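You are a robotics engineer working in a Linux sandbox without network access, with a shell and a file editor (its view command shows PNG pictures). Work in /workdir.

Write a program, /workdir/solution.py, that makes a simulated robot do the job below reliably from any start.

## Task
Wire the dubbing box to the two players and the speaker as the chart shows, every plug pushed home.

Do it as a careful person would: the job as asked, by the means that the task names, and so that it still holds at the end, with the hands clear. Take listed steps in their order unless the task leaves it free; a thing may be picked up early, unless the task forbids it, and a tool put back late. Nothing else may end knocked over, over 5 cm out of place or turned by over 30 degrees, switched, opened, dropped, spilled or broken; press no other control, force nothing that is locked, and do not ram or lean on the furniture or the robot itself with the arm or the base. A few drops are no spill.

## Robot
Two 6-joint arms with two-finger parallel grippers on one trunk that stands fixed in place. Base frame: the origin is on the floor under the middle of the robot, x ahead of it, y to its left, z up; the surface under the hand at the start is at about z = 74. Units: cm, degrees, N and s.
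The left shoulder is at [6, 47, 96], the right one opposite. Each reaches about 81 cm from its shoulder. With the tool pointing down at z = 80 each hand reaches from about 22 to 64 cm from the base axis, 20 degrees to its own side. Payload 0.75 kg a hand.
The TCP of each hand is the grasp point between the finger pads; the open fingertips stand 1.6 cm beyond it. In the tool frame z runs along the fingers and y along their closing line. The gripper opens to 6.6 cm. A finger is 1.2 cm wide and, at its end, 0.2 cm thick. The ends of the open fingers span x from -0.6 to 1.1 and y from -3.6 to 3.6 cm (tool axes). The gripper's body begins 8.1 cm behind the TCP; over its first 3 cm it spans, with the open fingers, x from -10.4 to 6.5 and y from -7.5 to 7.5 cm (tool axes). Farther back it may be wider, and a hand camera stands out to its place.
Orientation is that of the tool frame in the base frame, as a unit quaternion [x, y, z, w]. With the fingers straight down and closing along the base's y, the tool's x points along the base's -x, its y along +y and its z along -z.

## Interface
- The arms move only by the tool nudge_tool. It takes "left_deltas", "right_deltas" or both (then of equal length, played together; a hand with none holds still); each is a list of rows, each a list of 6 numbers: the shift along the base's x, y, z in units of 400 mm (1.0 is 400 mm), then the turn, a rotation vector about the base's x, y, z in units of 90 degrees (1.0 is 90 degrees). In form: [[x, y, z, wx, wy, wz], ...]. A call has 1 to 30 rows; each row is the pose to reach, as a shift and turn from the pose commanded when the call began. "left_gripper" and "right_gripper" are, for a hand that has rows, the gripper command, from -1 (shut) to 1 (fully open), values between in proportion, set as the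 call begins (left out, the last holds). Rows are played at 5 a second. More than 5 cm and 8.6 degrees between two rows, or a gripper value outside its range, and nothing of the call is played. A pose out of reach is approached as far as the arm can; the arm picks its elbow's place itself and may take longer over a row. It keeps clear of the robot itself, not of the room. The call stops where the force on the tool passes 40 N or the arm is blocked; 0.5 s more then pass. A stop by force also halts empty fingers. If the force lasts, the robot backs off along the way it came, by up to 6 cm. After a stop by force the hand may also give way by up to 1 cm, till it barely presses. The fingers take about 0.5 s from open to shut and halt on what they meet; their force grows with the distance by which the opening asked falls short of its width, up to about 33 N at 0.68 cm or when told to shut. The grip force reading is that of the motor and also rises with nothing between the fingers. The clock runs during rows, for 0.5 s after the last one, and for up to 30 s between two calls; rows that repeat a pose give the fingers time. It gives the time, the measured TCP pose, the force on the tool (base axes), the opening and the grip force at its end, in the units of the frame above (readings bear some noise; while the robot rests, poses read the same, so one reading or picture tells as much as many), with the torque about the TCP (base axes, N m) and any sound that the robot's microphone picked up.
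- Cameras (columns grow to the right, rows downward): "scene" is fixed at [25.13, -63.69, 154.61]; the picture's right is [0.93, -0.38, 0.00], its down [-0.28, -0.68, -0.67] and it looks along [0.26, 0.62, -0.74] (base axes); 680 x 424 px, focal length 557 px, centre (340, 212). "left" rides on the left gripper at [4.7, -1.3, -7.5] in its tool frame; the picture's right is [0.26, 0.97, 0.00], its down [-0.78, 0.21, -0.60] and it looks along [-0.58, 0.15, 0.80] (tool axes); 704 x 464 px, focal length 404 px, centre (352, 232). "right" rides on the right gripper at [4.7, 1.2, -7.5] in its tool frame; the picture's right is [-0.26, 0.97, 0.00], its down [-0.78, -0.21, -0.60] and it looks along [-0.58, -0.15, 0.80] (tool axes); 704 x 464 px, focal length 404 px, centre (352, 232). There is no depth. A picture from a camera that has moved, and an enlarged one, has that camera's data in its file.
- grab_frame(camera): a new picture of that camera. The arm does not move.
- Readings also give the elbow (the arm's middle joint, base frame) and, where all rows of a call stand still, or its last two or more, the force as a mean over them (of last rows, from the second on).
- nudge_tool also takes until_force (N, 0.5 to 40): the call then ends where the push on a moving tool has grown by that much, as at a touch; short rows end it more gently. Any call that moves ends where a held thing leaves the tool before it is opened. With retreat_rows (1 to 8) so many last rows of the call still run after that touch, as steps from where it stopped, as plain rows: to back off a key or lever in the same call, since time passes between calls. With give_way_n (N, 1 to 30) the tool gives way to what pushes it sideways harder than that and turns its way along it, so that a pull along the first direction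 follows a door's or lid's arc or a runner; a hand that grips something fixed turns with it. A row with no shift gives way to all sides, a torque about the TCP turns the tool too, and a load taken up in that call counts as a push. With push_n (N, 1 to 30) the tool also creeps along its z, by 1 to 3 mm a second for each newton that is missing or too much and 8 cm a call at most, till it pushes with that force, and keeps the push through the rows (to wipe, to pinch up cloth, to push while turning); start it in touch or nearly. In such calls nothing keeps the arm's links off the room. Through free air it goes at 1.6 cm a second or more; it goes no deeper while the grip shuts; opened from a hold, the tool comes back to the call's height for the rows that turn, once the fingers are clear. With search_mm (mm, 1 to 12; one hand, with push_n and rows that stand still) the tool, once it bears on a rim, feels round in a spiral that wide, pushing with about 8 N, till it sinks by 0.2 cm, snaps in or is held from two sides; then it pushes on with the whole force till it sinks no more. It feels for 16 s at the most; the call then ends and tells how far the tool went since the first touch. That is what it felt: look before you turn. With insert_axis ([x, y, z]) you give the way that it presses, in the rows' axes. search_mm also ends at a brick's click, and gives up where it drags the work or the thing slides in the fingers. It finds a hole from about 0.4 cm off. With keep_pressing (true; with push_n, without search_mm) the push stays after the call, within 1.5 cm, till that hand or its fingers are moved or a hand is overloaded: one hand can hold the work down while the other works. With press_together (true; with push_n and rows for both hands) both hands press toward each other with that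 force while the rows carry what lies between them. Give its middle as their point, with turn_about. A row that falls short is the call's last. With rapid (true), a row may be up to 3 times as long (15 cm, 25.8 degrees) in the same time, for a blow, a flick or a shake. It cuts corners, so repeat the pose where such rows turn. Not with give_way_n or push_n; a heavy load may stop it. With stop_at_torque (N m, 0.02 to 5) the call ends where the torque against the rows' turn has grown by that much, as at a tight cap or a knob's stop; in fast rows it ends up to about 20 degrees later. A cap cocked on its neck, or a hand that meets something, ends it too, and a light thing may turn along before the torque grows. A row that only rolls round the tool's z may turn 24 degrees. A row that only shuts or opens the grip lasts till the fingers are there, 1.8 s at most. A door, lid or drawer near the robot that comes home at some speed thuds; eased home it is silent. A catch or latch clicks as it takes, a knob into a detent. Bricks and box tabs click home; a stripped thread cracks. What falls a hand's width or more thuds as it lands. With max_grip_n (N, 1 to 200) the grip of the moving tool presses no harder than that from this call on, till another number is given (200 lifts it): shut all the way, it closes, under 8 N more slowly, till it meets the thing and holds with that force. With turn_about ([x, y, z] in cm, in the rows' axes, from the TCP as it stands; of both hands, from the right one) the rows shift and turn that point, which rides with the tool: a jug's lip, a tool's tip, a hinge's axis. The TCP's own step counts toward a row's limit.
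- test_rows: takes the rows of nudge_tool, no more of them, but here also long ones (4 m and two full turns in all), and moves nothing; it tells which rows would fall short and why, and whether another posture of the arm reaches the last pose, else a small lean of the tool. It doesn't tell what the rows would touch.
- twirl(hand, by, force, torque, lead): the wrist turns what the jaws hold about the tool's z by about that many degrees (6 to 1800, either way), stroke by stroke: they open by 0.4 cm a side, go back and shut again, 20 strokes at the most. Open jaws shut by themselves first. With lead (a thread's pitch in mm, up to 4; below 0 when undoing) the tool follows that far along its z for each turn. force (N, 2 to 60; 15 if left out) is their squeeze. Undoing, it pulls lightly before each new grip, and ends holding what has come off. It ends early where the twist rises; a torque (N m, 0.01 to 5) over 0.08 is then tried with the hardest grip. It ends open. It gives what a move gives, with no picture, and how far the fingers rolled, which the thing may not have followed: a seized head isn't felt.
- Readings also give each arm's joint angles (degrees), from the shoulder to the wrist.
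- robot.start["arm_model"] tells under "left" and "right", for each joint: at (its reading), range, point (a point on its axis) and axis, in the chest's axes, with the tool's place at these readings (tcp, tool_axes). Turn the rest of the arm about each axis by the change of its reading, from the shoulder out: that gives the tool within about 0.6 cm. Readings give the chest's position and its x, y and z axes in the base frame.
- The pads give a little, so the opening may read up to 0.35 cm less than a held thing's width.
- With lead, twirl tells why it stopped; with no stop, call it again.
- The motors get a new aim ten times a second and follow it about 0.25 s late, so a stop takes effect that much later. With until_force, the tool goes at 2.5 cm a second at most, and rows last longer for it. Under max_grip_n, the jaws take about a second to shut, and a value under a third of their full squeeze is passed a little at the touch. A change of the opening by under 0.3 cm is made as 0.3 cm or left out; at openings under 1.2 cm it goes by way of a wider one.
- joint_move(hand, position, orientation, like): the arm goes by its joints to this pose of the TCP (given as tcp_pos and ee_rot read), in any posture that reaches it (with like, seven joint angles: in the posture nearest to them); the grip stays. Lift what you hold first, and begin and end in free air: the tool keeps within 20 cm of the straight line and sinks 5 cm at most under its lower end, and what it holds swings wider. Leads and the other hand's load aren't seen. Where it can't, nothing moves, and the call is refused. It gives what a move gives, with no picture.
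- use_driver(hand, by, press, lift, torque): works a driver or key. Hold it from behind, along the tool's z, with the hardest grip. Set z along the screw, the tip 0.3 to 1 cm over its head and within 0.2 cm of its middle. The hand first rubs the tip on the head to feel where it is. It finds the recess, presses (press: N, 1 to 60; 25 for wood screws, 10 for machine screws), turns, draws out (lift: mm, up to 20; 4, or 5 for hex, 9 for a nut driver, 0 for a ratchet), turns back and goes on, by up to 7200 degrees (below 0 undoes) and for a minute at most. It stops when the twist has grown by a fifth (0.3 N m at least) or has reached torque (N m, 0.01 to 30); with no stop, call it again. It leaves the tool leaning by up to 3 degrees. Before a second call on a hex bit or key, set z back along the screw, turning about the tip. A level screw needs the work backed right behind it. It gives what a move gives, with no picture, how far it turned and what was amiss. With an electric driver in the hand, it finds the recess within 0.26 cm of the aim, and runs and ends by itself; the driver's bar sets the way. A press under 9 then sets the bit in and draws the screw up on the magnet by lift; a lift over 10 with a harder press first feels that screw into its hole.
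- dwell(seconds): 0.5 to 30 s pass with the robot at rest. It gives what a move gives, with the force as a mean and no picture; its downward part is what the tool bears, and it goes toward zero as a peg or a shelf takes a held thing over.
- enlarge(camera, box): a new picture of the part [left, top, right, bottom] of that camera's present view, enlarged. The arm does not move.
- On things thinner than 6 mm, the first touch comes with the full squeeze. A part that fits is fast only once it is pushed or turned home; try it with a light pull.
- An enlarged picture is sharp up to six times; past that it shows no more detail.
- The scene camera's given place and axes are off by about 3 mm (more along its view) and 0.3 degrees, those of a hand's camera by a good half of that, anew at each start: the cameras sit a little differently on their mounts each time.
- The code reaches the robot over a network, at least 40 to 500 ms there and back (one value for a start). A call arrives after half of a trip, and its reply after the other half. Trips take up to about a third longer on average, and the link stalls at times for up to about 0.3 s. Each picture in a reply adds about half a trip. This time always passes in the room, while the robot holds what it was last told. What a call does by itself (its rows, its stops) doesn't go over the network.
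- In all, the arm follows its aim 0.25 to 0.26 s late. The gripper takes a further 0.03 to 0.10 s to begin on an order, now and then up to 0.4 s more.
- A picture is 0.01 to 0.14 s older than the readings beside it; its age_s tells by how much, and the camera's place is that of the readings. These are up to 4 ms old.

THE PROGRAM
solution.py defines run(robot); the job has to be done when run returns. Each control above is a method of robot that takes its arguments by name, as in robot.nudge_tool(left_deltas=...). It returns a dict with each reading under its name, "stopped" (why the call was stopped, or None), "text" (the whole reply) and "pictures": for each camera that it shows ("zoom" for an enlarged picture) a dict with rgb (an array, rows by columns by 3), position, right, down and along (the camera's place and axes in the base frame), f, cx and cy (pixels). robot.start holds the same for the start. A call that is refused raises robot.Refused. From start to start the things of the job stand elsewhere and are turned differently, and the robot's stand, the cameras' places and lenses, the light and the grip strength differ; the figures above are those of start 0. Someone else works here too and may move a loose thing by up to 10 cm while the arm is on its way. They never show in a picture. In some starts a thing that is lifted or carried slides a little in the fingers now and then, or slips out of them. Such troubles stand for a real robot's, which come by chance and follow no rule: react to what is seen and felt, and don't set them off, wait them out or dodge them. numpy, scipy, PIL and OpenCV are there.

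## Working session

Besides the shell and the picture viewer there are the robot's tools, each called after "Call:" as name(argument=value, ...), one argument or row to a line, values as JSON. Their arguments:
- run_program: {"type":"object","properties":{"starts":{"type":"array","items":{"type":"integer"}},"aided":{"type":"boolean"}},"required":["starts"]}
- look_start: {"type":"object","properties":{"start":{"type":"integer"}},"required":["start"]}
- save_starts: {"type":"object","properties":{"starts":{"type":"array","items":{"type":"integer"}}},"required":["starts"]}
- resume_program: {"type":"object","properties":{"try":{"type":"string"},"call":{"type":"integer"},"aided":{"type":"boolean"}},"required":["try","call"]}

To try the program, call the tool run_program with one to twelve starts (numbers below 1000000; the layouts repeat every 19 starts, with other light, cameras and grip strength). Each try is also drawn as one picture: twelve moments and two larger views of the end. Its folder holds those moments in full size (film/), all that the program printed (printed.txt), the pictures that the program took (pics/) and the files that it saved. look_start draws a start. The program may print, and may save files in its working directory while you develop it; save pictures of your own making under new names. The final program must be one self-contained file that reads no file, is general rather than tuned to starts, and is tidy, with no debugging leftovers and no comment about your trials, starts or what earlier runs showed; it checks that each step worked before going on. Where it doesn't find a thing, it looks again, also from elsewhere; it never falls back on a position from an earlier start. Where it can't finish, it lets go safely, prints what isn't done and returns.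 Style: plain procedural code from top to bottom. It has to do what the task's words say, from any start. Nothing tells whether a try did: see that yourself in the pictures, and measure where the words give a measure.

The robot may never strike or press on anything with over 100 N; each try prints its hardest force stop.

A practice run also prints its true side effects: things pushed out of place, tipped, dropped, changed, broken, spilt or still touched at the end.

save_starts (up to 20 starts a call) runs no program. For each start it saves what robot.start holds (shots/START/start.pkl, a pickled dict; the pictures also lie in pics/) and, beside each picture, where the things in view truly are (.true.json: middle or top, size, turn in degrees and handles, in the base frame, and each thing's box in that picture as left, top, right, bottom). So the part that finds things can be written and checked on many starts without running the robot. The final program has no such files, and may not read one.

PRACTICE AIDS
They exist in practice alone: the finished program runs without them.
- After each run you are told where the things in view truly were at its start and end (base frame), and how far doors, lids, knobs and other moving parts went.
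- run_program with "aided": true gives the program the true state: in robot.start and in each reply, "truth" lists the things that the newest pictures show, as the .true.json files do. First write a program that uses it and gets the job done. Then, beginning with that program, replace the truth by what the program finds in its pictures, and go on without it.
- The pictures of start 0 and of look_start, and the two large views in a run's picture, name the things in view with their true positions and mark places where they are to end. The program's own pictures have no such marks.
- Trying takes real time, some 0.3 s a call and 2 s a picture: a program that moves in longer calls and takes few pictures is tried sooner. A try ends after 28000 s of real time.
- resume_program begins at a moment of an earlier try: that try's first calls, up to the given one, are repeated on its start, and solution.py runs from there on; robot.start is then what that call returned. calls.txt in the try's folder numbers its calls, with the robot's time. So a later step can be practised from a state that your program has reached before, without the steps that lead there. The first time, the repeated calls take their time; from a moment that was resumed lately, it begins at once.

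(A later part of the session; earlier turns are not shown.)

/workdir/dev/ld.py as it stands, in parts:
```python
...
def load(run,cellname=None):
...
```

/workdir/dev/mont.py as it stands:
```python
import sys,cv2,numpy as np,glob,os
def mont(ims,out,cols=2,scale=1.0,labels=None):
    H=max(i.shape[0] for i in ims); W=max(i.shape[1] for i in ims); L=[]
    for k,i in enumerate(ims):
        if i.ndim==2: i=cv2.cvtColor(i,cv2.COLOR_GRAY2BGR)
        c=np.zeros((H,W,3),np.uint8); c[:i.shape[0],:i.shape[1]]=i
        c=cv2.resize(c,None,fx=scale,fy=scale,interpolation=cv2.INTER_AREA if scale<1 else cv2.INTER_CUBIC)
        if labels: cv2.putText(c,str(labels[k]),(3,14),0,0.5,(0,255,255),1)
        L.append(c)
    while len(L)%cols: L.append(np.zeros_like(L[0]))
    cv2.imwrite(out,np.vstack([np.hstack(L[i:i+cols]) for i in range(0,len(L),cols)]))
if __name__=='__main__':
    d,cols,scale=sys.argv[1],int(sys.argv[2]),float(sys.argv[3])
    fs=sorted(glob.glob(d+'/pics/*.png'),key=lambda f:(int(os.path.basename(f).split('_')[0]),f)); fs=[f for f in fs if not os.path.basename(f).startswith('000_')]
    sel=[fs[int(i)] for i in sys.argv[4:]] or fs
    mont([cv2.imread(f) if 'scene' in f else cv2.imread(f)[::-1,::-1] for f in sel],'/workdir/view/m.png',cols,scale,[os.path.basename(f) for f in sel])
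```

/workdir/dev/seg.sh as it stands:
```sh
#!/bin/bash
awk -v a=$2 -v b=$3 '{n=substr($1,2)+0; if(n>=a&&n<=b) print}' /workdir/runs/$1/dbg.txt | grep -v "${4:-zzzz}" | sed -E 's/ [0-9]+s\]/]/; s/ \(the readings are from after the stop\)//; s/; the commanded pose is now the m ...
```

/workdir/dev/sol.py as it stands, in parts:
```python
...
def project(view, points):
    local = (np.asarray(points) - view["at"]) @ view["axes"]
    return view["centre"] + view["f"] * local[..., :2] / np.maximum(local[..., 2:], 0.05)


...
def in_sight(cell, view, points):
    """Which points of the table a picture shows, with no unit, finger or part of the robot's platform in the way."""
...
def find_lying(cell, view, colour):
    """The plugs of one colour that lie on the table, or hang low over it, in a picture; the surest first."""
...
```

Call:
run_program(
  starts=[1902,1921,1940,1959,1978,1997,2016,2035,2054,2073,2092,2111],
  aided=true,
)

```text
start 1902: the program ran to its end; ended at 823 s after 549 calls; force stops 1, the hardest at 40 N; side effects: none; picture: runs/028_start1902/film.png
truly, at the start (base frame, cm): green lead middle [32.1, -3.9, 74.4]; green plug middle [24.4, 16.2, 74.6], turned 17.0 degrees; green plug middle [28.2, 17.3, 74.6], turned 17.0 degrees; white lead middle [43.9, -33.5, 74.3]; white plug middle [41.5, -20.3, 74.6], turned 1.0 degrees; white plug middle [43.1, -19.4, 74.6], turned 11.0 degrees; red lead middle [51.4, -47.9, 74.6]; red plug middle [47.8, -39.2, 74.8], turned 26.0 degrees; red plug middle [51.6, -38.4, 74.6], turned 10.0 degrees; yellow lead middle [31.9, -44.1, 74.4]; yellow plug middle [33.8, -34.5, 74.8], turned -15.0 degrees; yellow plug middle [37.7, -36.4, 74.6], turned -27.0 degrees; blue lead middle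 [38.6, 10.8, 74.4]; blue plug middle [43.5, 24.3, 74.6], turned -29.0 degrees; blue plug middle [47.0, 22.4, 74.6], turned -29.0 degrees; orange lead middle [33.0, 7.9, 74.5]
truly, at the end (base frame, cm): green lead middle [37.8, -18.1, 75.7]; green plug middle [23.4, -13.4, 74.7], turned 140.0 degrees; green plug middle [54.9, -21.5, 78.2], turned 90.0 degrees; white lead middle [43.9, -33.5, 74.3]; white plug middle [41.5, -20.4, 74.7], turned 7.0 degrees; white plug middle [43.0, -19.4, 74.7], turned 12.0 degrees; red lead middle [51.4, -47.9, 74.6]; red plug middle [47.8, -39.2, 74.8], turned 25.0 degrees; red plug middle [51.6, -38.4, 74.6], turned 10.0 degrees; yellow lead middle [30.9, -46.3, 74.5]; yellow plug middle [33.7, -37.1, 74.7], turned -20.0 degrees; yellow plug middle [38.0, -39.2, 74.7], turned -38.0 degrees; blue lead middle [43.8, -42.6, 75.5]; blue plug middle [54.9, -29.5, 78.2], turned 60.0 degrees; blue plug middle [54.9, -47.5, 78.2], turned 85.0 degrees; orange lead middle [43.8, -29.9, 76.3]

start 1921: the program ran to its end; ended at 688 s after 457 calls; force stops 0; side effects: none; picture: runs/028_start1921/film.png
truly, at the start (base frame, cm): green lead middle [32.1, -3.9, 74.4]; green plug middle [28.2, 17.3, 74.6], turned 17.0 degrees; white lead middle [43.9, -33.5, 74.3]; white plug middle [41.5, -20.3, 74.6], turned 1.0 degrees; white plug middle [43.1, -19.4, 74.6], turned 11.0 degrees; red lead middle [51.4, -47.9, 74.6]; red plug middle [47.8, -39.2, 74.8], turned 26.0 degrees; red plug middle [51.6, -38.4, 74.6], turned 10.0 degrees; yellow lead middle [31.9, -44.1, 74.4]; yellow plug middle [33.8, -34.5, 74.8], turned -15.0 degrees; yellow plug middle [37.7, -36.4, 74.6], turned -27.0 degrees; blue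 lead middle [38.6, 10.8, 74.4]; blue plug middle [43.5, 24.3, 74.6], turned -29.0 degrees; blue plug middle [47.0, 22.4, 74.6], turned -29.0 degrees; orange lead middle [33.0, 7.9, 74.5]; orange plug middle [34.2, 27.0, 74.6], turned -9.0 degrees
truly, at the end (base frame, cm): green lead middle [39.6, -5.7, 75.2]; green plug middle [55.0, -21.5, 78.2], turned 90.0 degrees; green plug middle [51.3, 14.9, 78.2], turned 98.0 degrees; white lead middle [43.8, -33.5, 74.3]; white plug middle [41.5, -20.3, 74.7], turned 1.0 degrees; white plug middle [43.0, -19.4, 74.7], turned 11.0 degrees; red lead middle [51.4, -47.9, 74.6]; red plug middle [47.8, -39.2, 74.8], turned 25.0 degrees; red plug middle [51.6, -38.4, 74.6], turned 10.0 degrees; yellow lead middle [32.0, -44.0, 74.5]; yellow plug middle [33.6, -33.9, 74.7], turned -13.0 degrees; yellow plug middle [37.7, -36.4, 74.7], turned -23.0 degrees; blue lead middle [45.3, -39.6, 75.7]; blue plug middle [54.9, -47.5, 78.2], turned 89.0 degrees; blue plug middle [55.0, -29.5, 78.2], turned -90.0 degrees; orange lead middle [40.9, -32.4, 75.6]

start 1940: the program ran to its end; ended at 577 s after 384 calls; force stops 0; side effects: none; picture: runs/028_start1940/film.png
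truly, at the start (base frame, cm): green lead middle [32.1, -3.9, 74.4]; green plug middle [24.4, 16.2, 74.6], turned 17.0 degrees; green plug middle [28.2, 17.3, 74.6], turned 17.0 degrees; white lead middle [43.9, -33.5, 74.3]; white plug middle [41.5, -20.3, 74.6], turned 1.0 degrees; white plug middle [43.1, -19.4, 74.6], turned 11.0 degrees; red lead middle [51.4, -47.9, 74.6]; red plug middle [47.8, -39.2, 74.8], turned 26.0 degrees; red plug middle [51.6, -38.4, 74.6], turned 10.0 degrees; yellow lead middle [31.9, -44.1, 74.4]; yellow plug middle [33.8, -34.5, 74.8], turned -15.0 degrees; yellow plug middle [37.7, -36.4, 74.6], turned -27.0 degrees; blue lead middle [38.6, 10.8, 74.4]; blue plug middle [43.5, 24.3, 74.6], turned -29.0 degrees; blue plug middle [47.0, 22.4, 74.6], turned -29.0 degrees; orange lead middle [33.0, 7.9, 74.5]
truly, at the end (base frame, cm): green lead middle [39.4, -27.5, 75.5]; green plug middle [39.9, -26.6, 74.7], turned -110.0 degrees; green plug middle [54.9, -21.6, 78.2], turned 90.0 degrees; white lead middle [43.8, -33.5, 74.3]; white plug middle [41.6, -20.3, 74.7], turned 6.0 degrees; white plug middle [43.0, -19.4, 74.6], turned 11.0 degrees; red lead middle [51.4, -47.9, 74.6]; red plug middle [47.8, -39.2, 74.8], turned 26.0 degrees; red plug middle [51.6, -38.4, 74.6], turned 10.0 degrees; yellow lead middle [31.9, -44.1, 74.4]; yellow plug middle [33.8, -34.5, 74.9], turned -14.0 degrees; yellow plug middle [37.7, -36.3, 74.7], turned -27.0 degrees; blue lead middle [42.5, -41.3, 75.6]; blue plug middle [55.0, -29.6, 78.2], turned -88.0 degrees; blue plug middle [54.9, -47.5, 78.2], turned 89.0 degrees; orange lead middle [43.5, -34.3, 75.8]

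start 1959: the program ran to its end; ended at 734 s after 431 calls; force stops 0; side effects: none; picture: runs/028_start1959/film.png
truly, at the start (base frame, cm): green lead middle [32.1, -3.9, 74.4]; green plug middle [24.4, 16.2, 74.6], turned 17.0 degrees; green plug middle [28.2, 17.3, 74.6], turned 17.0 degrees; white lead middle [43.9, -33.5, 74.3]; white plug middle [41.5, -20.3, 74.6], turned 1.0 degrees; white plug middle [43.1, -19.4, 74.6], turned 11.0 degrees; red lead middle [51.4, -47.9, 74.6]; red plug middle [47.8, -39.2, 74.8], turned 26.0 degrees; red plug middle [51.6, -38.4, 74.6], turned 10.0 degrees; yellow lead middle [31.9, -44.1, 74.4]; yellow plug middle [33.8, -34.5, 74.8], turned -15.0 degrees; yellow plug middle [37.7, -36.4, 74.6], turned -27.0 degrees; blue lead middle [38.6, 10.8, 74.4]; blue plug middle [43.5, 24.3, 74.6], turned -29.0 degrees; blue plug middle [47.0, 22.4, 74.6], turned -29.0 degrees; orange lead middle [33.0, 7.9, 74.5]
truly, at the end (base frame, cm): green lead middle [43.6, -5.7, 75.1]; green plug middle [51.3, 14.9, 78.2], turned -79.0 degrees; green plug middle [54.9, -21.5, 78.2], turned 169.0 degrees; white lead middle [44.0, -33.5, 74.4]; white plug middle [41.6, -20.3, 74.7], turned 7.0 degrees; white plug middle [43.1, -19.4, 74.7], turned 12.0 degrees; red lead middle [51.4, -47.9, 74.6]; red plug middle [47.8, -39.2, 74.8], turned 25.0 degrees; red plug middle [51.6, -38.4, 74.6], turned 10.0 degrees; yellow lead middle [31.9, -44.1, 74.4]; yellow plug middle [33.8, -34.5, 74.9], turned -14.0 degrees; yellow plug middle [37.7, -36.3, 74.7], turned -29.0 degrees; blue lead middle [43.5, -38.6, 75.7]; blue plug middle [55.0, -29.5, 78.2], turned 92.0 degrees; blue plug middle [54.9, -47.5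, 78.2], turned 90.0 degrees; orange lead middle [44.2, -36.7, 75.9]

start 1978: the program ran to its end; ended at 873 s after 588 calls; force stops 0; side effects: none; picture: runs/028_start1978/film.png
truly, at the start (base frame, cm): green lead middle [32.1, -3.9, 74.4]; green plug middle [24.4, 16.2, 74.6], turned 17.0 degrees; green plug middle [28.2, 17.3, 74.6], turned 17.0 degrees; white lead middle [43.9, -33.5, 74.3]; white plug middle [41.5, -20.3, 74.6], turned 1.0 degrees; white plug middle [43.1, -19.4, 74.6], turned 11.0 degrees; red lead middle [51.4, -47.9, 74.6]; red plug middle [47.8, -39.2, 74.8], turned 26.0 degrees; red plug middle [51.6, -38.4, 74.6], turned 10.0 degrees; yellow lead middle [31.9, -44.1, 74.4]; yellow plug middle [33.8, -34.5, 74.8], turned -15.0 degrees; yellow plug middle [37.7, -36.4, 74.6], turned -27.0 degrees; blue lead middle [38.6, 10.8, 74.4]; blue plug middle [43.5, 24.3, 74.6], turned -29.0 degrees; blue plug middle [47.0, 22.4, 74.6], turned -29.0 degrees; orange lead middle [33.0, 7.9, 74.5]
truly, at the end (base frame, cm): green lead middle [37.7, -28.9, 75.6]; green plug middle [55.0, -21.6, 78.2], turned 91.0 degrees; green plug middle [38.6, -38.8, 74.7], turned -42.0 degrees; white lead middle [43.9, -33.5, 74.3]; white plug middle [41.8, -20.3, 74.7], turned 14.0 degrees; white plug middle [43.1, -19.4, 74.6], turned 12.0 degrees; red lead middle [51.5, -48.6, 74.8]; red plug middle [48.0, -40.3, 74.7], turned 6.0 degrees; red plug middle [51.6, -38.6, 74.7], turned 7.0 degrees; yellow lead middle [31.3, -44.3, 74.4]; yellow plug middle [33.6, -34.5, 74.8], turned -13.0 degrees; yellow plug middle [36.6, -36.7, 74.7], turned -26.0 degrees; blue lead middle [44.6, -38.1, 76.3]; blue plug middle [55.0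, -29.5, 78.2], turned -90.0 degrees; blue plug middle [54.9, -47.5, 78.2], turned -90.0 degrees; orange lead middle [39.8, -35.6, 76.0]

start 1997: the program ran to its end; ended at 582 s after 381 calls; force stops 0; side effects: none; picture: runs/028_start1997/film.png
truly, at the start (base frame, cm): green lead middle [32.1, -3.9, 74.4]; green plug middle [24.4, 16.2, 74.6], turned 17.0 degrees; green plug middle [28.2, 17.3, 74.6], turned 17.0 degrees; white lead middle [43.9, -33.5, 74.3]; white plug middle [41.5, -20.3, 74.6], turned 1.0 degrees; white plug middle [43.1, -19.4, 74.6], turned 11.0 degrees; red lead middle [51.4, -47.9, 74.6]; red plug middle [47.8, -39.2, 74.8], turned 26.0 degrees; red plug middle [51.6, -38.4, 74.6], turned 10.0 degrees; yellow lead middle [31.9, -44.1, 74.4]; yellow plug middle [33.8, -34.5, 74.8], turned -15.0 degrees; yellow plug middle [37.7, -36.4, 74.6], turned -27.0 degrees; blue lead middle [38.6, 10.8, 74.4]; blue plug middle [43.5, 24.3, 74.6], turned -29.0 degrees; blue plug middle [47.0, 22.4, 74.6], turned -29.0 degrees; orange lead middle [33.0, 7.9, 74.5]
truly, at the end (base frame, cm): green lead middle [40.7, -8.0, 75.3]; green plug middle [53.1, 16.6, 78.2], turned 98.0 degrees; white lead middle [44.0, -33.5, 74.3]; white plug middle [41.4, -20.3, 74.7], turned 6.0 degrees; red lead middle [51.4, -47.9, 74.6]; red plug middle [47.8, -39.2, 74.8], turned 25.0 degrees; red plug middle [51.6, -38.4, 74.6], turned 10.0 degrees; yellow lead middle [31.9, -44.2, 74.4]; yellow plug middle [33.8, -34.5, 74.9], turned -13.0 degrees; yellow plug middle [37.7, -36.4, 74.7], turned -25.0 degrees; blue lead middle [44.7, -40.8, 76.4]; blue plug middle [55.0, -47.5, 78.2], turned -90.0 degrees; blue plug middle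 [54.9, -29.5, 78.2], turned -89.0 degrees; orange lead middle [42.7, -29.8, 76.0]; orange plug middle [54.9, -25.5, 78.2], turned -88.0 degrees; orange plug middle [55.0, -52.0, 78.2], turned 89.0 degrees

start 2016: the program ran to its end; ended at 729 s after 465 calls; force stops 0; side effects: none; picture: runs/028_start2016/film.png
truly, at the start (base frame, cm): green lead middle [32.1, -3.9, 74.4]; green plug middle [24.3, 16.2, 74.6], turned 17.0 degrees; green plug middle [28.2, 17.3, 74.6], turned 17.0 degrees; white lead middle [43.9, -33.5, 74.3]; white plug middle [41.5, -20.3, 74.6], turned 1.0 degrees; white plug middle [43.1, -19.4, 74.6], turned 11.0 degrees; red lead middle [51.4, -47.9, 74.6]; red plug middle [47.8, -39.2, 74.8], turned 26.0 degrees; red plug middle [51.6, -38.4, 74.6], turned 10.0 degrees; yellow lead middle [31.9, -44.1, 74.4]; yellow plug middle [33.8, -34.5, 74.8], turned -15.0 degrees; yellow plug middle [37.8, -36.4, 74.6], turned -27.0 degrees; blue lead middle [38.6, 10.8, 74.4]; blue plug middle [43.4, 24.3, 74.6], turned -29.0 degrees; blue plug middle [46.9, 22.4, 74.6], turned -29.0 degrees; orange lead middle [33.0, 7.9, 74.5]
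truly, at the end (base frame, cm): green lead middle [41.2, -11.9, 75.1]; green plug middle [51.3, 15.0, 78.2], turned -81.0 degrees; white lead middle [44.5, -34.2, 74.4]; red lead middle [51.7, -48.0, 74.6]; red plug middle [48.1, -39.3, 74.7], turned 15.0 degrees; red plug middle [51.6, -38.4, 74.7], turned 10.0 degrees; yellow lead middle [32.1, -44.5, 74.4]; yellow plug middle [34.7, -34.9, 74.8], turned -17.0 degrees; yellow plug middle [37.4, -36.8, 74.7], turned -24.0 degrees; blue lead middle [44.0, -34.4, 77.1]; blue plug middle [55.0, -47.4, 78.2], turned 90.0 degrees; blue plug middle [55.0, -29.5, 78.2], turned 90.0 degrees; orange lead middle [43.6, -34.3, 76.1]; orange plug middle [55.0, -51.9, 78.2], turned -87.0 degrees; monitor speaker middle [60.5, 18.1, 82.5], turned -80.0 degrees; tape player middle [64.5, 0.5, 79.5], turned -90.0 degrees

start 2035: the program ran to its end; ended at 805 s after 471 calls; force stops 0; side effects: none; picture: runs/028_start2035/film.png
truly, at the start (base frame, cm): green lead middle [32.1, -3.9, 74.4]; green plug middle [24.4, 16.2, 74.6], turned 17.0 degrees; green plug middle [28.2, 17.3, 74.6], turned 17.0 degrees; white lead middle [43.9, -33.5, 74.3]; white plug middle [41.5, -20.3, 74.6], turned 1.0 degrees; white plug middle [43.1, -19.4, 74.6], turned 11.0 degrees; red lead middle [51.4, -47.9, 74.6]; red plug middle [47.8, -39.2, 74.8], turned 26.0 degrees; red plug middle [51.6, -38.4, 74.6], turned 10.0 degrees; yellow lead middle [31.9, -44.1, 74.4]; yellow plug middle [33.8, -34.5, 74.8], turned -15.0 degrees; yellow plug middle [37.7, -36.4, 74.6], turned -27.0 degrees; blue lead middle [38.6, 10.8, 74.4]; blue plug middle [43.5, 24.3, 74.6], turned -29.0 degrees; blue plug middle [47.0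, 22.4, 74.6], turned -29.0 degrees; orange lead middle [33.0, 7.9, 74.5]
truly, at the end (base frame, cm): green lead middle [49.9, -9.6, 75.7]; green plug middle [54.9, -21.6, 78.2], turned 91.0 degrees; green plug middle [54.7, 16.7, 78.1], turned 95.0 degrees; white lead middle [44.1, -34.0, 74.3]; white plug middle [40.9, -20.4, 74.7], turned 13.0 degrees; white plug middle [42.6, -20.8, 74.7], turned 19.0 degrees; red lead middle [51.8, -47.9, 74.5]; red plug middle [47.7, -39.2, 74.9], turned 27.0 degrees; red plug middle [51.5, -38.5, 74.7], turned 10.0 degrees; yellow lead middle [32.0, -43.9, 74.4]; yellow plug middle [33.0, -33.8, 74.7], turned -5.0 degrees; yellow plug middle [38.3, -36.6, 74.7], turned -30.0 degrees; blue lead middle [49.2, -29.4, 77.7]; blue plug middle [54.9, -47.4, 78.2], turned 89.0 degrees; blue plug middle [55.0, -29.6, 78.2], turned 90.0 degrees; orange lead middle [47.9, -30.9, 75.9]

start 2054: the program ran to its end; ended at 795 s after 465 calls; force stops 0; side effects: none; picture: runs/028_start2054/film.png
truly, at the start (base frame, cm): green lead middle [32.1, -3.9, 74.4]; green plug middle [24.3, 16.2, 74.6], turned 17.0 degrees; green plug middle [28.2, 17.3, 74.6], turned 17.0 degrees; white lead middle [43.9, -33.5, 74.3]; white plug middle [41.5, -20.3, 74.6], turned 1.0 degrees; white plug middle [43.1, -19.4, 74.6], turned 11.0 degrees; red lead middle [51.4, -47.9, 74.6]; red plug middle [47.8, -39.2, 74.8], turned 26.0 degrees; red plug middle [51.6, -38.4, 74.6], turned 10.0 degrees; yellow lead middle [31.9, -44.1, 74.4]; yellow plug middle [33.8, -34.5, 74.8], turned -15.0 degrees; yellow plug middle [37.8, -36.4, 74.6], turned -27.0 degrees; blue lead middle [38.6, 10.8, 74.4]; blue plug middle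 [43.4, 24.3, 74.6], turned -29.0 degrees; blue plug middle [46.9, 22.4, 74.6], turned -29.0 degrees; orange lead middle [33.0, 7.9, 74.5]
truly, at the end (base frame, cm): green lead middle [46.4, -6.7, 76.0]; green plug middle [54.9, -21.5, 78.2], turned -89.0 degrees; green plug middle [54.6, 16.0, 78.2], turned 102.0 degrees; white lead middle [43.9, -33.5, 74.3]; white plug middle [41.5, -20.3, 74.7], turned 1.0 degrees; white plug middle [43.0, -19.4, 74.7], turned 12.0 degrees; red lead middle [51.4, -47.9, 74.6]; red plug middle [47.8, -39.2, 74.8], turned 25.0 degrees; red plug middle [51.6, -38.4, 74.6], turned 10.0 degrees; yellow lead middle [31.9, -44.1, 74.4]; yellow plug middle [33.8, -34.5, 74.8], turned -15.0 degrees; yellow plug middle [37.7, -36.4, 74.7], turned -27.0 degrees; blue lead middle [43.5, -40.9, 75.9]; blue plug middle [54.9, -29.5, 78.2], turned 90.0 degrees; blue plug middle [54.9, -47.5, 78.2], turned 88.0 degrees; orange lead middle [43.7, -30.2, 76.4]

start 2073: the program ran to its end; ended at 833 s after 479 calls; force stops 0; side effects: none; picture: runs/028_start2073/film.png
truly, at the start (base frame, cm): green lead middle [32.1, -3.9, 74.4]; green plug middle [24.4, 16.2, 74.6], turned 17.0 degrees; green plug middle [28.2, 17.3, 74.6], turned 17.0 degrees; white lead middle [43.9, -33.5, 74.3]; white plug middle [41.5, -20.3, 74.6], turned 1.0 degrees; white plug middle [43.1, -19.4, 74.6], turned 11.0 degrees; red lead middle [51.4, -47.9, 74.6]; red plug middle [47.8, -39.2, 74.8], turned 26.0 degrees; red plug middle [51.6, -38.4, 74.6], turned 10.0 degrees; yellow lead middle [31.9, -44.1, 74.4]; yellow plug middle [33.8, -34.5, 74.8], turned -15.0 degrees; yellow plug middle [37.7, -36.4, 74.6], turned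 -27.0 degrees; blue lead middle [38.6, 10.8, 74.4]; blue plug middle [43.5, 24.3, 74.6], turned -29.0 degrees; blue plug middle [47.0, 22.4, 74.6], turned -29.0 degrees; orange lead middle [33.0, 7.9, 74.5]
truly, at the end (base frame, cm): green lead middle [44.5, -6.3, 75.9]; green plug middle [55.0, -21.5, 78.2], turned -90.0 degrees; green plug middle [51.4, 14.9, 78.2], turned -76.0 degrees; white lead middle [43.8, -33.5, 74.3]; white plug middle [41.5, -20.3, 74.7], turned 1.0 degrees; white plug middle [43.0, -19.4, 74.7], turned 11.0 degrees; red lead middle [51.4, -47.9, 74.6]; red plug middle [51.6, -38.4, 74.6], turned 10.0 degrees; yellow lead middle [31.9, -44.1, 74.4]; yellow plug middle [33.8, -34.5, 74.9], turned -15.0 degrees; yellow plug middle [37.7, -36.3, 74.7], turned -26.0 degrees; blue lead middle [42.6, -40.9, 75.4]; blue plug middle [55.0, -29.5, 78.2], turned -89.0 degrees; blue plug middle [54.9, -47.5, 78.2], turned 90.0 degrees; orange lead middle [42.8, -29.4, 75.3]; orange plug middle [54.9, -51.9, 78.2], turned -92.0 degrees

start 2092: the program ran to its end; ended at 666 s after 465 calls; force stops 0; side effects: none; picture: runs/028_start2092/film.png
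truly, at the start (base frame, cm): green lead middle [32.1, -3.9, 74.4]; green plug middle [24.3, 16.2, 74.6], turned 17.0 degrees; green plug middle [28.2, 17.3, 74.6], turned 17.0 degrees; white lead middle [43.9, -33.5, 74.3]; white plug middle [41.5, -20.3, 74.6], turned 1.0 degrees; white plug middle [43.1, -19.4, 74.6], turned 11.0 degrees; red lead middle [51.4, -47.9, 74.6]; red plug middle [47.8, -39.2, 74.8], turned 26.0 degrees; red plug middle [51.6, -38.4, 74.6], turned 10.0 degrees; yellow lead middle [31.9, -44.1, 74.4]; yellow plug middle [33.8, -34.5, 74.8], turned -15.0 degrees; yellow plug middle [37.8, -36.4, 74.6], turned -27.0 degrees; blue lead middle [38.6, 10.8, 74.4]; blue plug middle [43.4, 24.3, 74.6], turned -29.0 degrees; blue plug middle [46.9, 22.4, 74.6], turned -29.0 degrees; orange lead middle [33.0, 7.9, 74.5]
truly, at the end (base frame, cm): green lead middle [48.6, -7.7, 76.0]; green plug middle [54.9, -21.5, 78.2], turned -88.0 degrees; green plug middle [54.2, 15.9, 78.2], turned 102.0 degrees; white lead middle [43.5, -33.6, 74.4]; white plug middle [41.8, -20.2, 74.7], turned -2.0 degrees; white plug middle [38.7, -21.5, 74.7], turned 16.0 degrees; red lead middle [51.4, -47.9, 74.6]; red plug middle [47.8, -39.2, 74.8], turned 26.0 degrees; red plug middle [51.6, -38.4, 74.6], turned 10.0 degrees; yellow lead middle [31.9, -44.1, 74.4]; yellow plug middle [33.8, -34.5, 74.8], turned -15.0 degrees; yellow plug middle [37.8, -36.4, 74.6], turned -27.0 degrees; blue lead middle [43.0, -39.5, 75.8]; blue plug middle [54.9, -29.5, 78.2], turned 88.0 degrees; blue plug middle [54.9, -47.5, 78.2], turned -87.0 degrees; orange lead middle [48.6, -30.2, 76.9]

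start 2111: the program ran to its end; ended at 822 s after 563 calls; force stops 0; side effects: none; picture: runs/028_start2111/film.png
truly, at the start (base frame, cm): green lead middle [32.1, -3.9, 74.4]; green plug middle [24.4, 16.2, 74.6], turned 17.0 degrees; green plug middle [28.2, 17.3, 74.6], turned 17.0 degrees; white lead middle [43.9, -33.5, 74.3]; white plug middle [41.5, -20.3, 74.6], turned 1.0 degrees; white plug middle [43.1, -19.4, 74.6], turned 11.0 degrees; red lead middle [51.4, -47.9, 74.6]; red plug middle [47.8, -39.2, 74.8], turned 26.0 degrees; red plug middle [51.6, -38.4, 74.6], turned 10.0 degrees; yellow lead middle [31.9, -44.1, 74.4]; yellow plug middle [33.8, -34.5, 74.8], turned -15.0 degrees; yellow plug middle [37.7, -36.4, 74.6], turned -27.0 degrees; blue lead middle [38.6, 10.8, 74.4]; blue plug middle [43.5, 24.3, 74.6], turned -29.0 degrees; blue plug middle [47.0, 22.4, 74.6], turned -29.0 degrees; orange lead middle [33.0, 7.9, 74.5]
truly, at the end (base frame, cm): green lead middle [44.9, -9.7, 75.6]; green plug middle [54.9, -21.5, 78.2], turned -90.0 degrees; green plug middle [54.9, 12.8, 78.2], turned -67.0 degrees; white lead middle [43.0, -33.3, 74.3]; white plug middle [41.2, -20.2, 74.7], turned 2.0 degrees; white plug middle [42.8, -19.2, 74.7], turned -9.0 degrees; red lead middle [51.6, -47.8, 74.5]; red plug middle [47.6, -39.1, 74.8], turned 24.0 degrees; red plug middle [52.3, -38.2, 74.6], turned 7.0 degrees; yellow lead middle [31.9, -44.1, 74.4]; yellow plug middle [33.8, -34.5, 74.8], turned -15.0 degrees; yellow plug middle [37.7, -36.4, 74.6], turned -27.0 degrees; blue lead middle [47.3, -15.3, 75.4]; blue plug middle [43.6, -3.3, 74.7], turned -25.0 degrees; blue plug middle [54.8, -29.5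, 78.2], turned 89.0 degrees; orange lead middle [38.7, -19.6, 76.4]
```

```bash
cd /workdir; python3 dev/brief.py 028 | sed -E 's/[0-9]+:UNIT [0-9] moved \[[^]]*\] [-0-9.]+//g; s/[0-9]+!! (left|right) ..heard: (thud|pop).. \[[^]]*\]/\2/g; s/!! limp \[[^]]*\] \[[^]]*\]/limp/g; s/ [0-9]+\.[0-9]+ / /g' | cut -c1-1000
```

```text
028_start1902 | 50 blu L>R lay | 72 blu R in7 s* | 125 blu R bad2.26 | 137 blu R F141 bad2.3 | 147 blu R towT | 163 blu R in10* | 202 ora L>R lay | 229 ora R in6 s* look5@294 | 297 ora R in11* look5@339 | 342 gre R in5* look17@415 towT F437 look13@470 towT look11@519 towT 549 823s END {7: True, 10: True, 6: True, 11: True, 5: True}
028_start1921 | 56 blu L>R lay | 79 blu R in7* | 115 blu R in10* | 156 ora L>R lay | 179 ora R in6(1)* | 235 ora R | 252 ora R towT | 269 ora R in11(2) s* | 359 gre R in5* | 405 gre R>L lay | 426 gre L in0* 457 688s END {7: True, 10: True, 6: True, 11: True, 5: True, 0: True}
028_start1940 | 56 blu L>R lay | 78 blu R in7* | 116 blu R in10* | 161 ora L>R lay | 186 ora R in6* | 226 ora R in11* look4@279 | 282 gre R in5* look5@324 mirage326 look15@357 384 576s END {7: True, 10: True, 6: True, 11: True, 5: True}
028_start1959 | 56 blu L>R lay | 80 blu R in7(1)* | 139 blu R in10* | 177 ora L>R lay | 203 ora R in6* look9@258 | 260 ora R in11* | 299 gre L in0* | 334 gre R inf towT | 354 gre R | 375 gre L>R towT | 392 gre R in5* 431 733s END {7: True, 10: True, 6: True, 11: True, 0: True, 5: True}
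028_start1978 | 50 ora L>R lay | 77 ora R in6(1) s- s* | 160 ora R in11(1) s* look14@257 | 259 blu R | 278 blu R towT F287 | 297 blu R in7* | 338 blu R | 355 blu R towT | 372 blu R lay | 393 blu R | 410 blu R towT | 429 blu R | 446 blu R towT | 465 blu R | 482 blu R towT | 508 blu R in10* look5@549 | 552 gre R in5* 588 873s END {6: True, 11: True, 7: True, 10: True, 5: True}
028_start1997 | 50 ora L>R lay | 74 ora R in6* look4@118 | 122 ora R in11* | 162 blu L>R lay | 183 blu R in7* | 218 blu R cant lay | 235 blu R in10 s* | 294 gre R in5* | 329 gre R>L lay | 349 gre L  in0* 381 582s END {6: True, 11: True, 7: True, 10: True, 5: True, 0: True}
028_start2016 | 50 ora L>R lay | 77 ora R in6* | 124 ora R in11* look5@171 | 174 blu R in7* | 213 blu R in10 s* look9@290 | 292 gre R | 311 gre R lay | 342 gre R in5 s* | 398 gre R>L towT | 415 gre R>L lay | 435 gre L in0* 465 729s END {6: True, 11: True, 7: True, 10: True, 5: True, 0: True}
028_start2035 | 50 ora L>R lay | 77 ora R in6* | 119 ora R in11* look5@164 | 167 blu R in7* look4@209 | 212 blu R in10* look8@265 | 267 gre R in5* | 308 gre R>L lay left316 LOST | 326 gre R>L lay | 346 gre L left354 lay LOST | 364 gre L lay | 388 gre L  in0(1)   s* 471 804s END {6: True, 11: True, 7: True, 10: True, 5: True, 0: True}
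028_start2054 | 60 gre R in5* | 105 gre L  in0   s* | 167 blu L>R lay | 189 blu R in7* | 231 blu R in10* | 277 ora L>R lay | 299 ora R in6* | 340 ora R noheld353 lay | 365 ora R lay | 390 ora R | 407 ora R | 413 ora R in11 s* 465 794s END {5: True, 0: True, 7: True, 10: True, 6: True, 11: True}
028_start2073 | 50 gre L lay | 77 gre L in0* | 118 gre L>R lay | 140 gre R in5* | 181 blu L>R lay | 207 blu R in7* | 245 blu R in10(1)* | 302 ora L>R lay | 325 ora R in6* | 365 ora R | 384 ora R towT | 401 ora R lay | 426 ora R in11 s* 479 832s END {0: True, 5: True, 7: True, 10: True, 6: True, 11: True}
028_start2092 | 52 gre R in5* | 90 gre L  in0   s* | 150 blu L>R lay | 170 blu R in7(2)* | 238 blu R in10 s* | 298 ora L>R lay | 324 ora R in6* | 371 ora R left381 lay LOST | 395 ora R left404 lay LOST look9@428 | 430 ora R in11* 465 666s END {5: True, 0: True, 7: True, 10: True, 6: True, 11: True}
028_start2111 | 50 gre L  in0  s* | 110 gre L>R lay | 130 gre R in5 s* | 190 blu L>R lay | 219 blu R in7* mirage259 look17@299 towF look6@343 | 346 ora R bad2.27 | 356 ora R cant lay | 423 ora R in6 s* | 478 ora R left488 lay LOST look5@504 | 506 ora R  in11 unseen544 | 546 ora R inf notow towT F559 563 822s END {0: True, 5: True, 7: True, 6: True}
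```

```bash
cd /workdir && cat dev/ld.py | head -40; cat > dev/sc.py <<'EOF'
import sys; sys.path.insert(0,'/workdir/dev')
from ld import *
st,log=pickle.load(open('/workdir/runs/%s/log.pkl'%sys.argv[1],'rb'))
ims=[];lab=[]
for n,name,kw,e in log:
    if name=='grab_frame' and 'scene' in e['pictures'] and int(sys.argv[2])<=n<=int(sys.argv[3]):
        ims.append(np.ascontiguousarray(cv2.imdecode(e['pictures']['scene']['rgb'],1)[:,120:460])); lab.append(str(n))
print(lab); mont(ims[:15],'/workdir/view/m.png',5,0.95,lab[:15])
EOF
python3 dev/sc.py 028_start1902 0 400
```

```text
from sol import *
from mont import mont
import glob
class Rb: pass
def load(run,cellname=None):
    d=glob.glob('/workdir/runs/'+run)[0]
    st,log=pickle.load(open(d+'/log.pkl','rb'))
    cs=sorted(glob.glob(d+'/cell_*.pkl'),key=lambda f:int(f.split('_')[-1][:-4]))
    cell=pickle.load(open('/workdir/runs/'+cellname if cellname else cs[-1],'rb')); V={}; [a.setdefault('heard',set()) for a in cell['arms'].values()]
    for n,name,kw,e in log:
        if name=='keep': continue
        if 'left_tcp_pos' in e or 'right_tcp_pos' in e:
            for a in cell['arms'].values():
                if a['hand']+'_tcp_pos' in e: take_readings(a,e)
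        if e['pictures'] and kw['camera']!='scene':
            p=dict(list(e['pictures'].values())[0]); jpg=p['rgb']
            v=make_view(cell['arms'][kw['camera']],p); v['jpg']=jpg; v['truth']=e.get('truth'); v['n']=n; V[n]=Lazy(v); del V[n]['rgb']
    return cell,V,log
class Lazy(dict):
    def __missing__(s,k):
        if k=='rgb': return np.ascontiguousarray(cv2.imdecode(s['jpg'],1)[:,:,::-1])
        raise KeyError(k)
['59', '65', '81', '105', '121', '133', '143', '159', '172', '197', '211', '218', '238', '262', '281', '306', '328', '351', '376']
```

View /workdir/view/m.png

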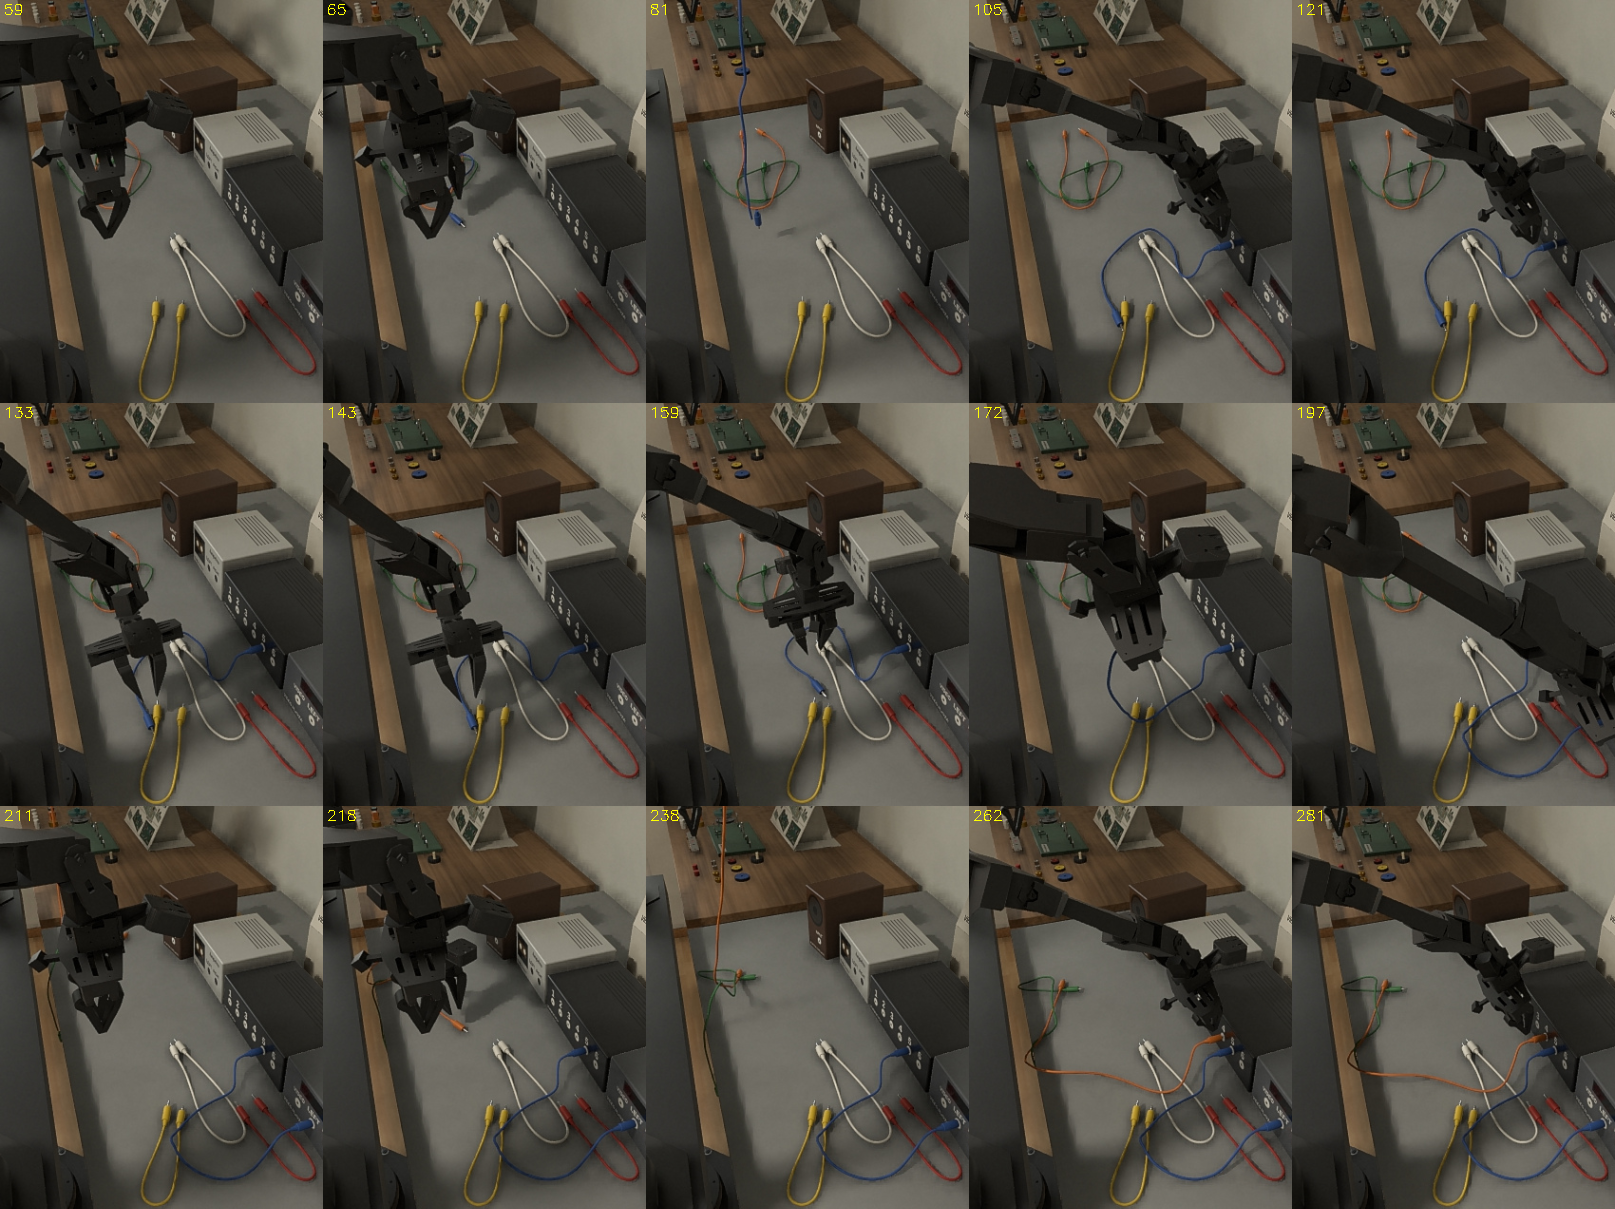

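```bash
cd /workdir && cat > dev/crop.py <<'EOF'
import sys; sys.path.insert(0,'/workdir/dev')
from ld import *
ims=[];lab=[]
for spec in sys.argv[1:]:
    run,a,b,colour,x,y=spec.split(','); cell,V,log=load(run); P=np.array([float(x),float(y),cell['table']+0.65]); got=0
    for n,v in V.items():
        if int(a)<=n<=int(b) and in_sight(cell,v,P[None])[0] and got<6:
            u=project(v,P); r=6*v['f']/((P-v['at'])@v['axes'][:,2]); got+=1
            im=cv2.getRectSubPix(v['rgb'],(int(2*r),int(2*r)),(float(u[0]),float(u[1])))
            f=[round(float(p['sureness']),2) for p in find_lying(cell,dict(v,rgb=v['rgb']),colour) if np.linalg.norm((p['middle']-P)[:2])<2.5]
            ims.append(np.ascontiguousarray(cv2.resize(im,(260,260))[::-1,::-1,::-1])); lab.append('%d %s'%(n,f))
    while len(ims)%6: ims.append(np.zeros((260,260,3),np.uint8)); lab.append('')
mont(ims,'/workdir/view/m.png',6,1.0,lab)
EOF
python3 dev/crop.py 028_start1940,314,384,green,39.9,-26.6 028_start2111,252,310,blue,43.6,-3.3 028_start1978,225,259,blue,39,-35; W=200 dev/seg.sh 028_start1940 318 384; W=200 dev/seg.sh 028_start2111 252 345; W=200 dev/seg.sh 028_start1978 250 260
```

```text
[324]  found green 5 [([40., -25.7, 74.6] -7, 0.66)] [[39.9, -26.6, 74.7], [54.9, -21.6, 78.2]]
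[326]   close 0.0 [] [[39.9, -26.6, 74.7], [54.9, -21.6, 78.2]]
[357]  found green 15 [] [[39.9, -26.6, 74.7], [54.9, -21.6, 78.2]]
[378]   cord end [58.87 -19.8 74.41] [0.99 0.14 0.]
[380]   tow 18 (np.float64(1.6868683695678472), 11)
[380]   pull inf [48.61 -22.97 74.71] None
[382]   tow 33 (np.float64(1.6868683695678472), 11)
[382]   pull inf [48.61 -22.97 74.71] None
[384] END {7: True, 10: True, 6: True, 11: True, 5: True}
[257]  found blue 3 [([49.5, -6.8, 74.3] 55, 0.73)] [[49.0, -7.4, 74.7], [54.8, -29.5, 78.2]]
[259]   close 0.0 [] [[49.0, -7.4, 74.7], [54.8, -29.5, 78.2]]
[299]  found blue 17 [] [[49.0, -7.4, 74.7], [54.8, -29.5, 78.2]]
[323]   cord end [46.75 -10.99 74.23] [0.58 0.82 0.]
[325]   tow 33 (np.float64(0.6641143560409546), 2)
[325]   pull 6.11 [45.52 -12.57 74.53] [-0. -29. 0.]
[328]   down [-0.31 -0.12 -0.67] 0.67 [-3.5 -3.2 6.9]
[328]   cord grip [0.29 0.17 0.67] 2.3 [-3.5 -3.2 6.9] False
[343]  found orange 6 [([37.9, 1.6, 74.5] 97, 0.93), ([39.5, 2.1, 74.7] 93, 0.88), ([40.6, -3.6, 75.2] -72, 0.65)] 
[257]  found blue 14 [([38.1, -41.6, 74.6] 150, 0.77)] [[46.8, -54.0, 74.7], [37.3, -42.2, 74.7]]
[259]   close 0.0 [([38.17, -41.7, 74.31] 150, 0.76)] [[46.8, -54.0, 74.7], [37.3, -42.2, 74.7]]
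[259]  PLAN blue right direct port 5 [25. 0. 0.] 3.93
[259]   clutter [0.41 0.46 0.33 0.49]
```

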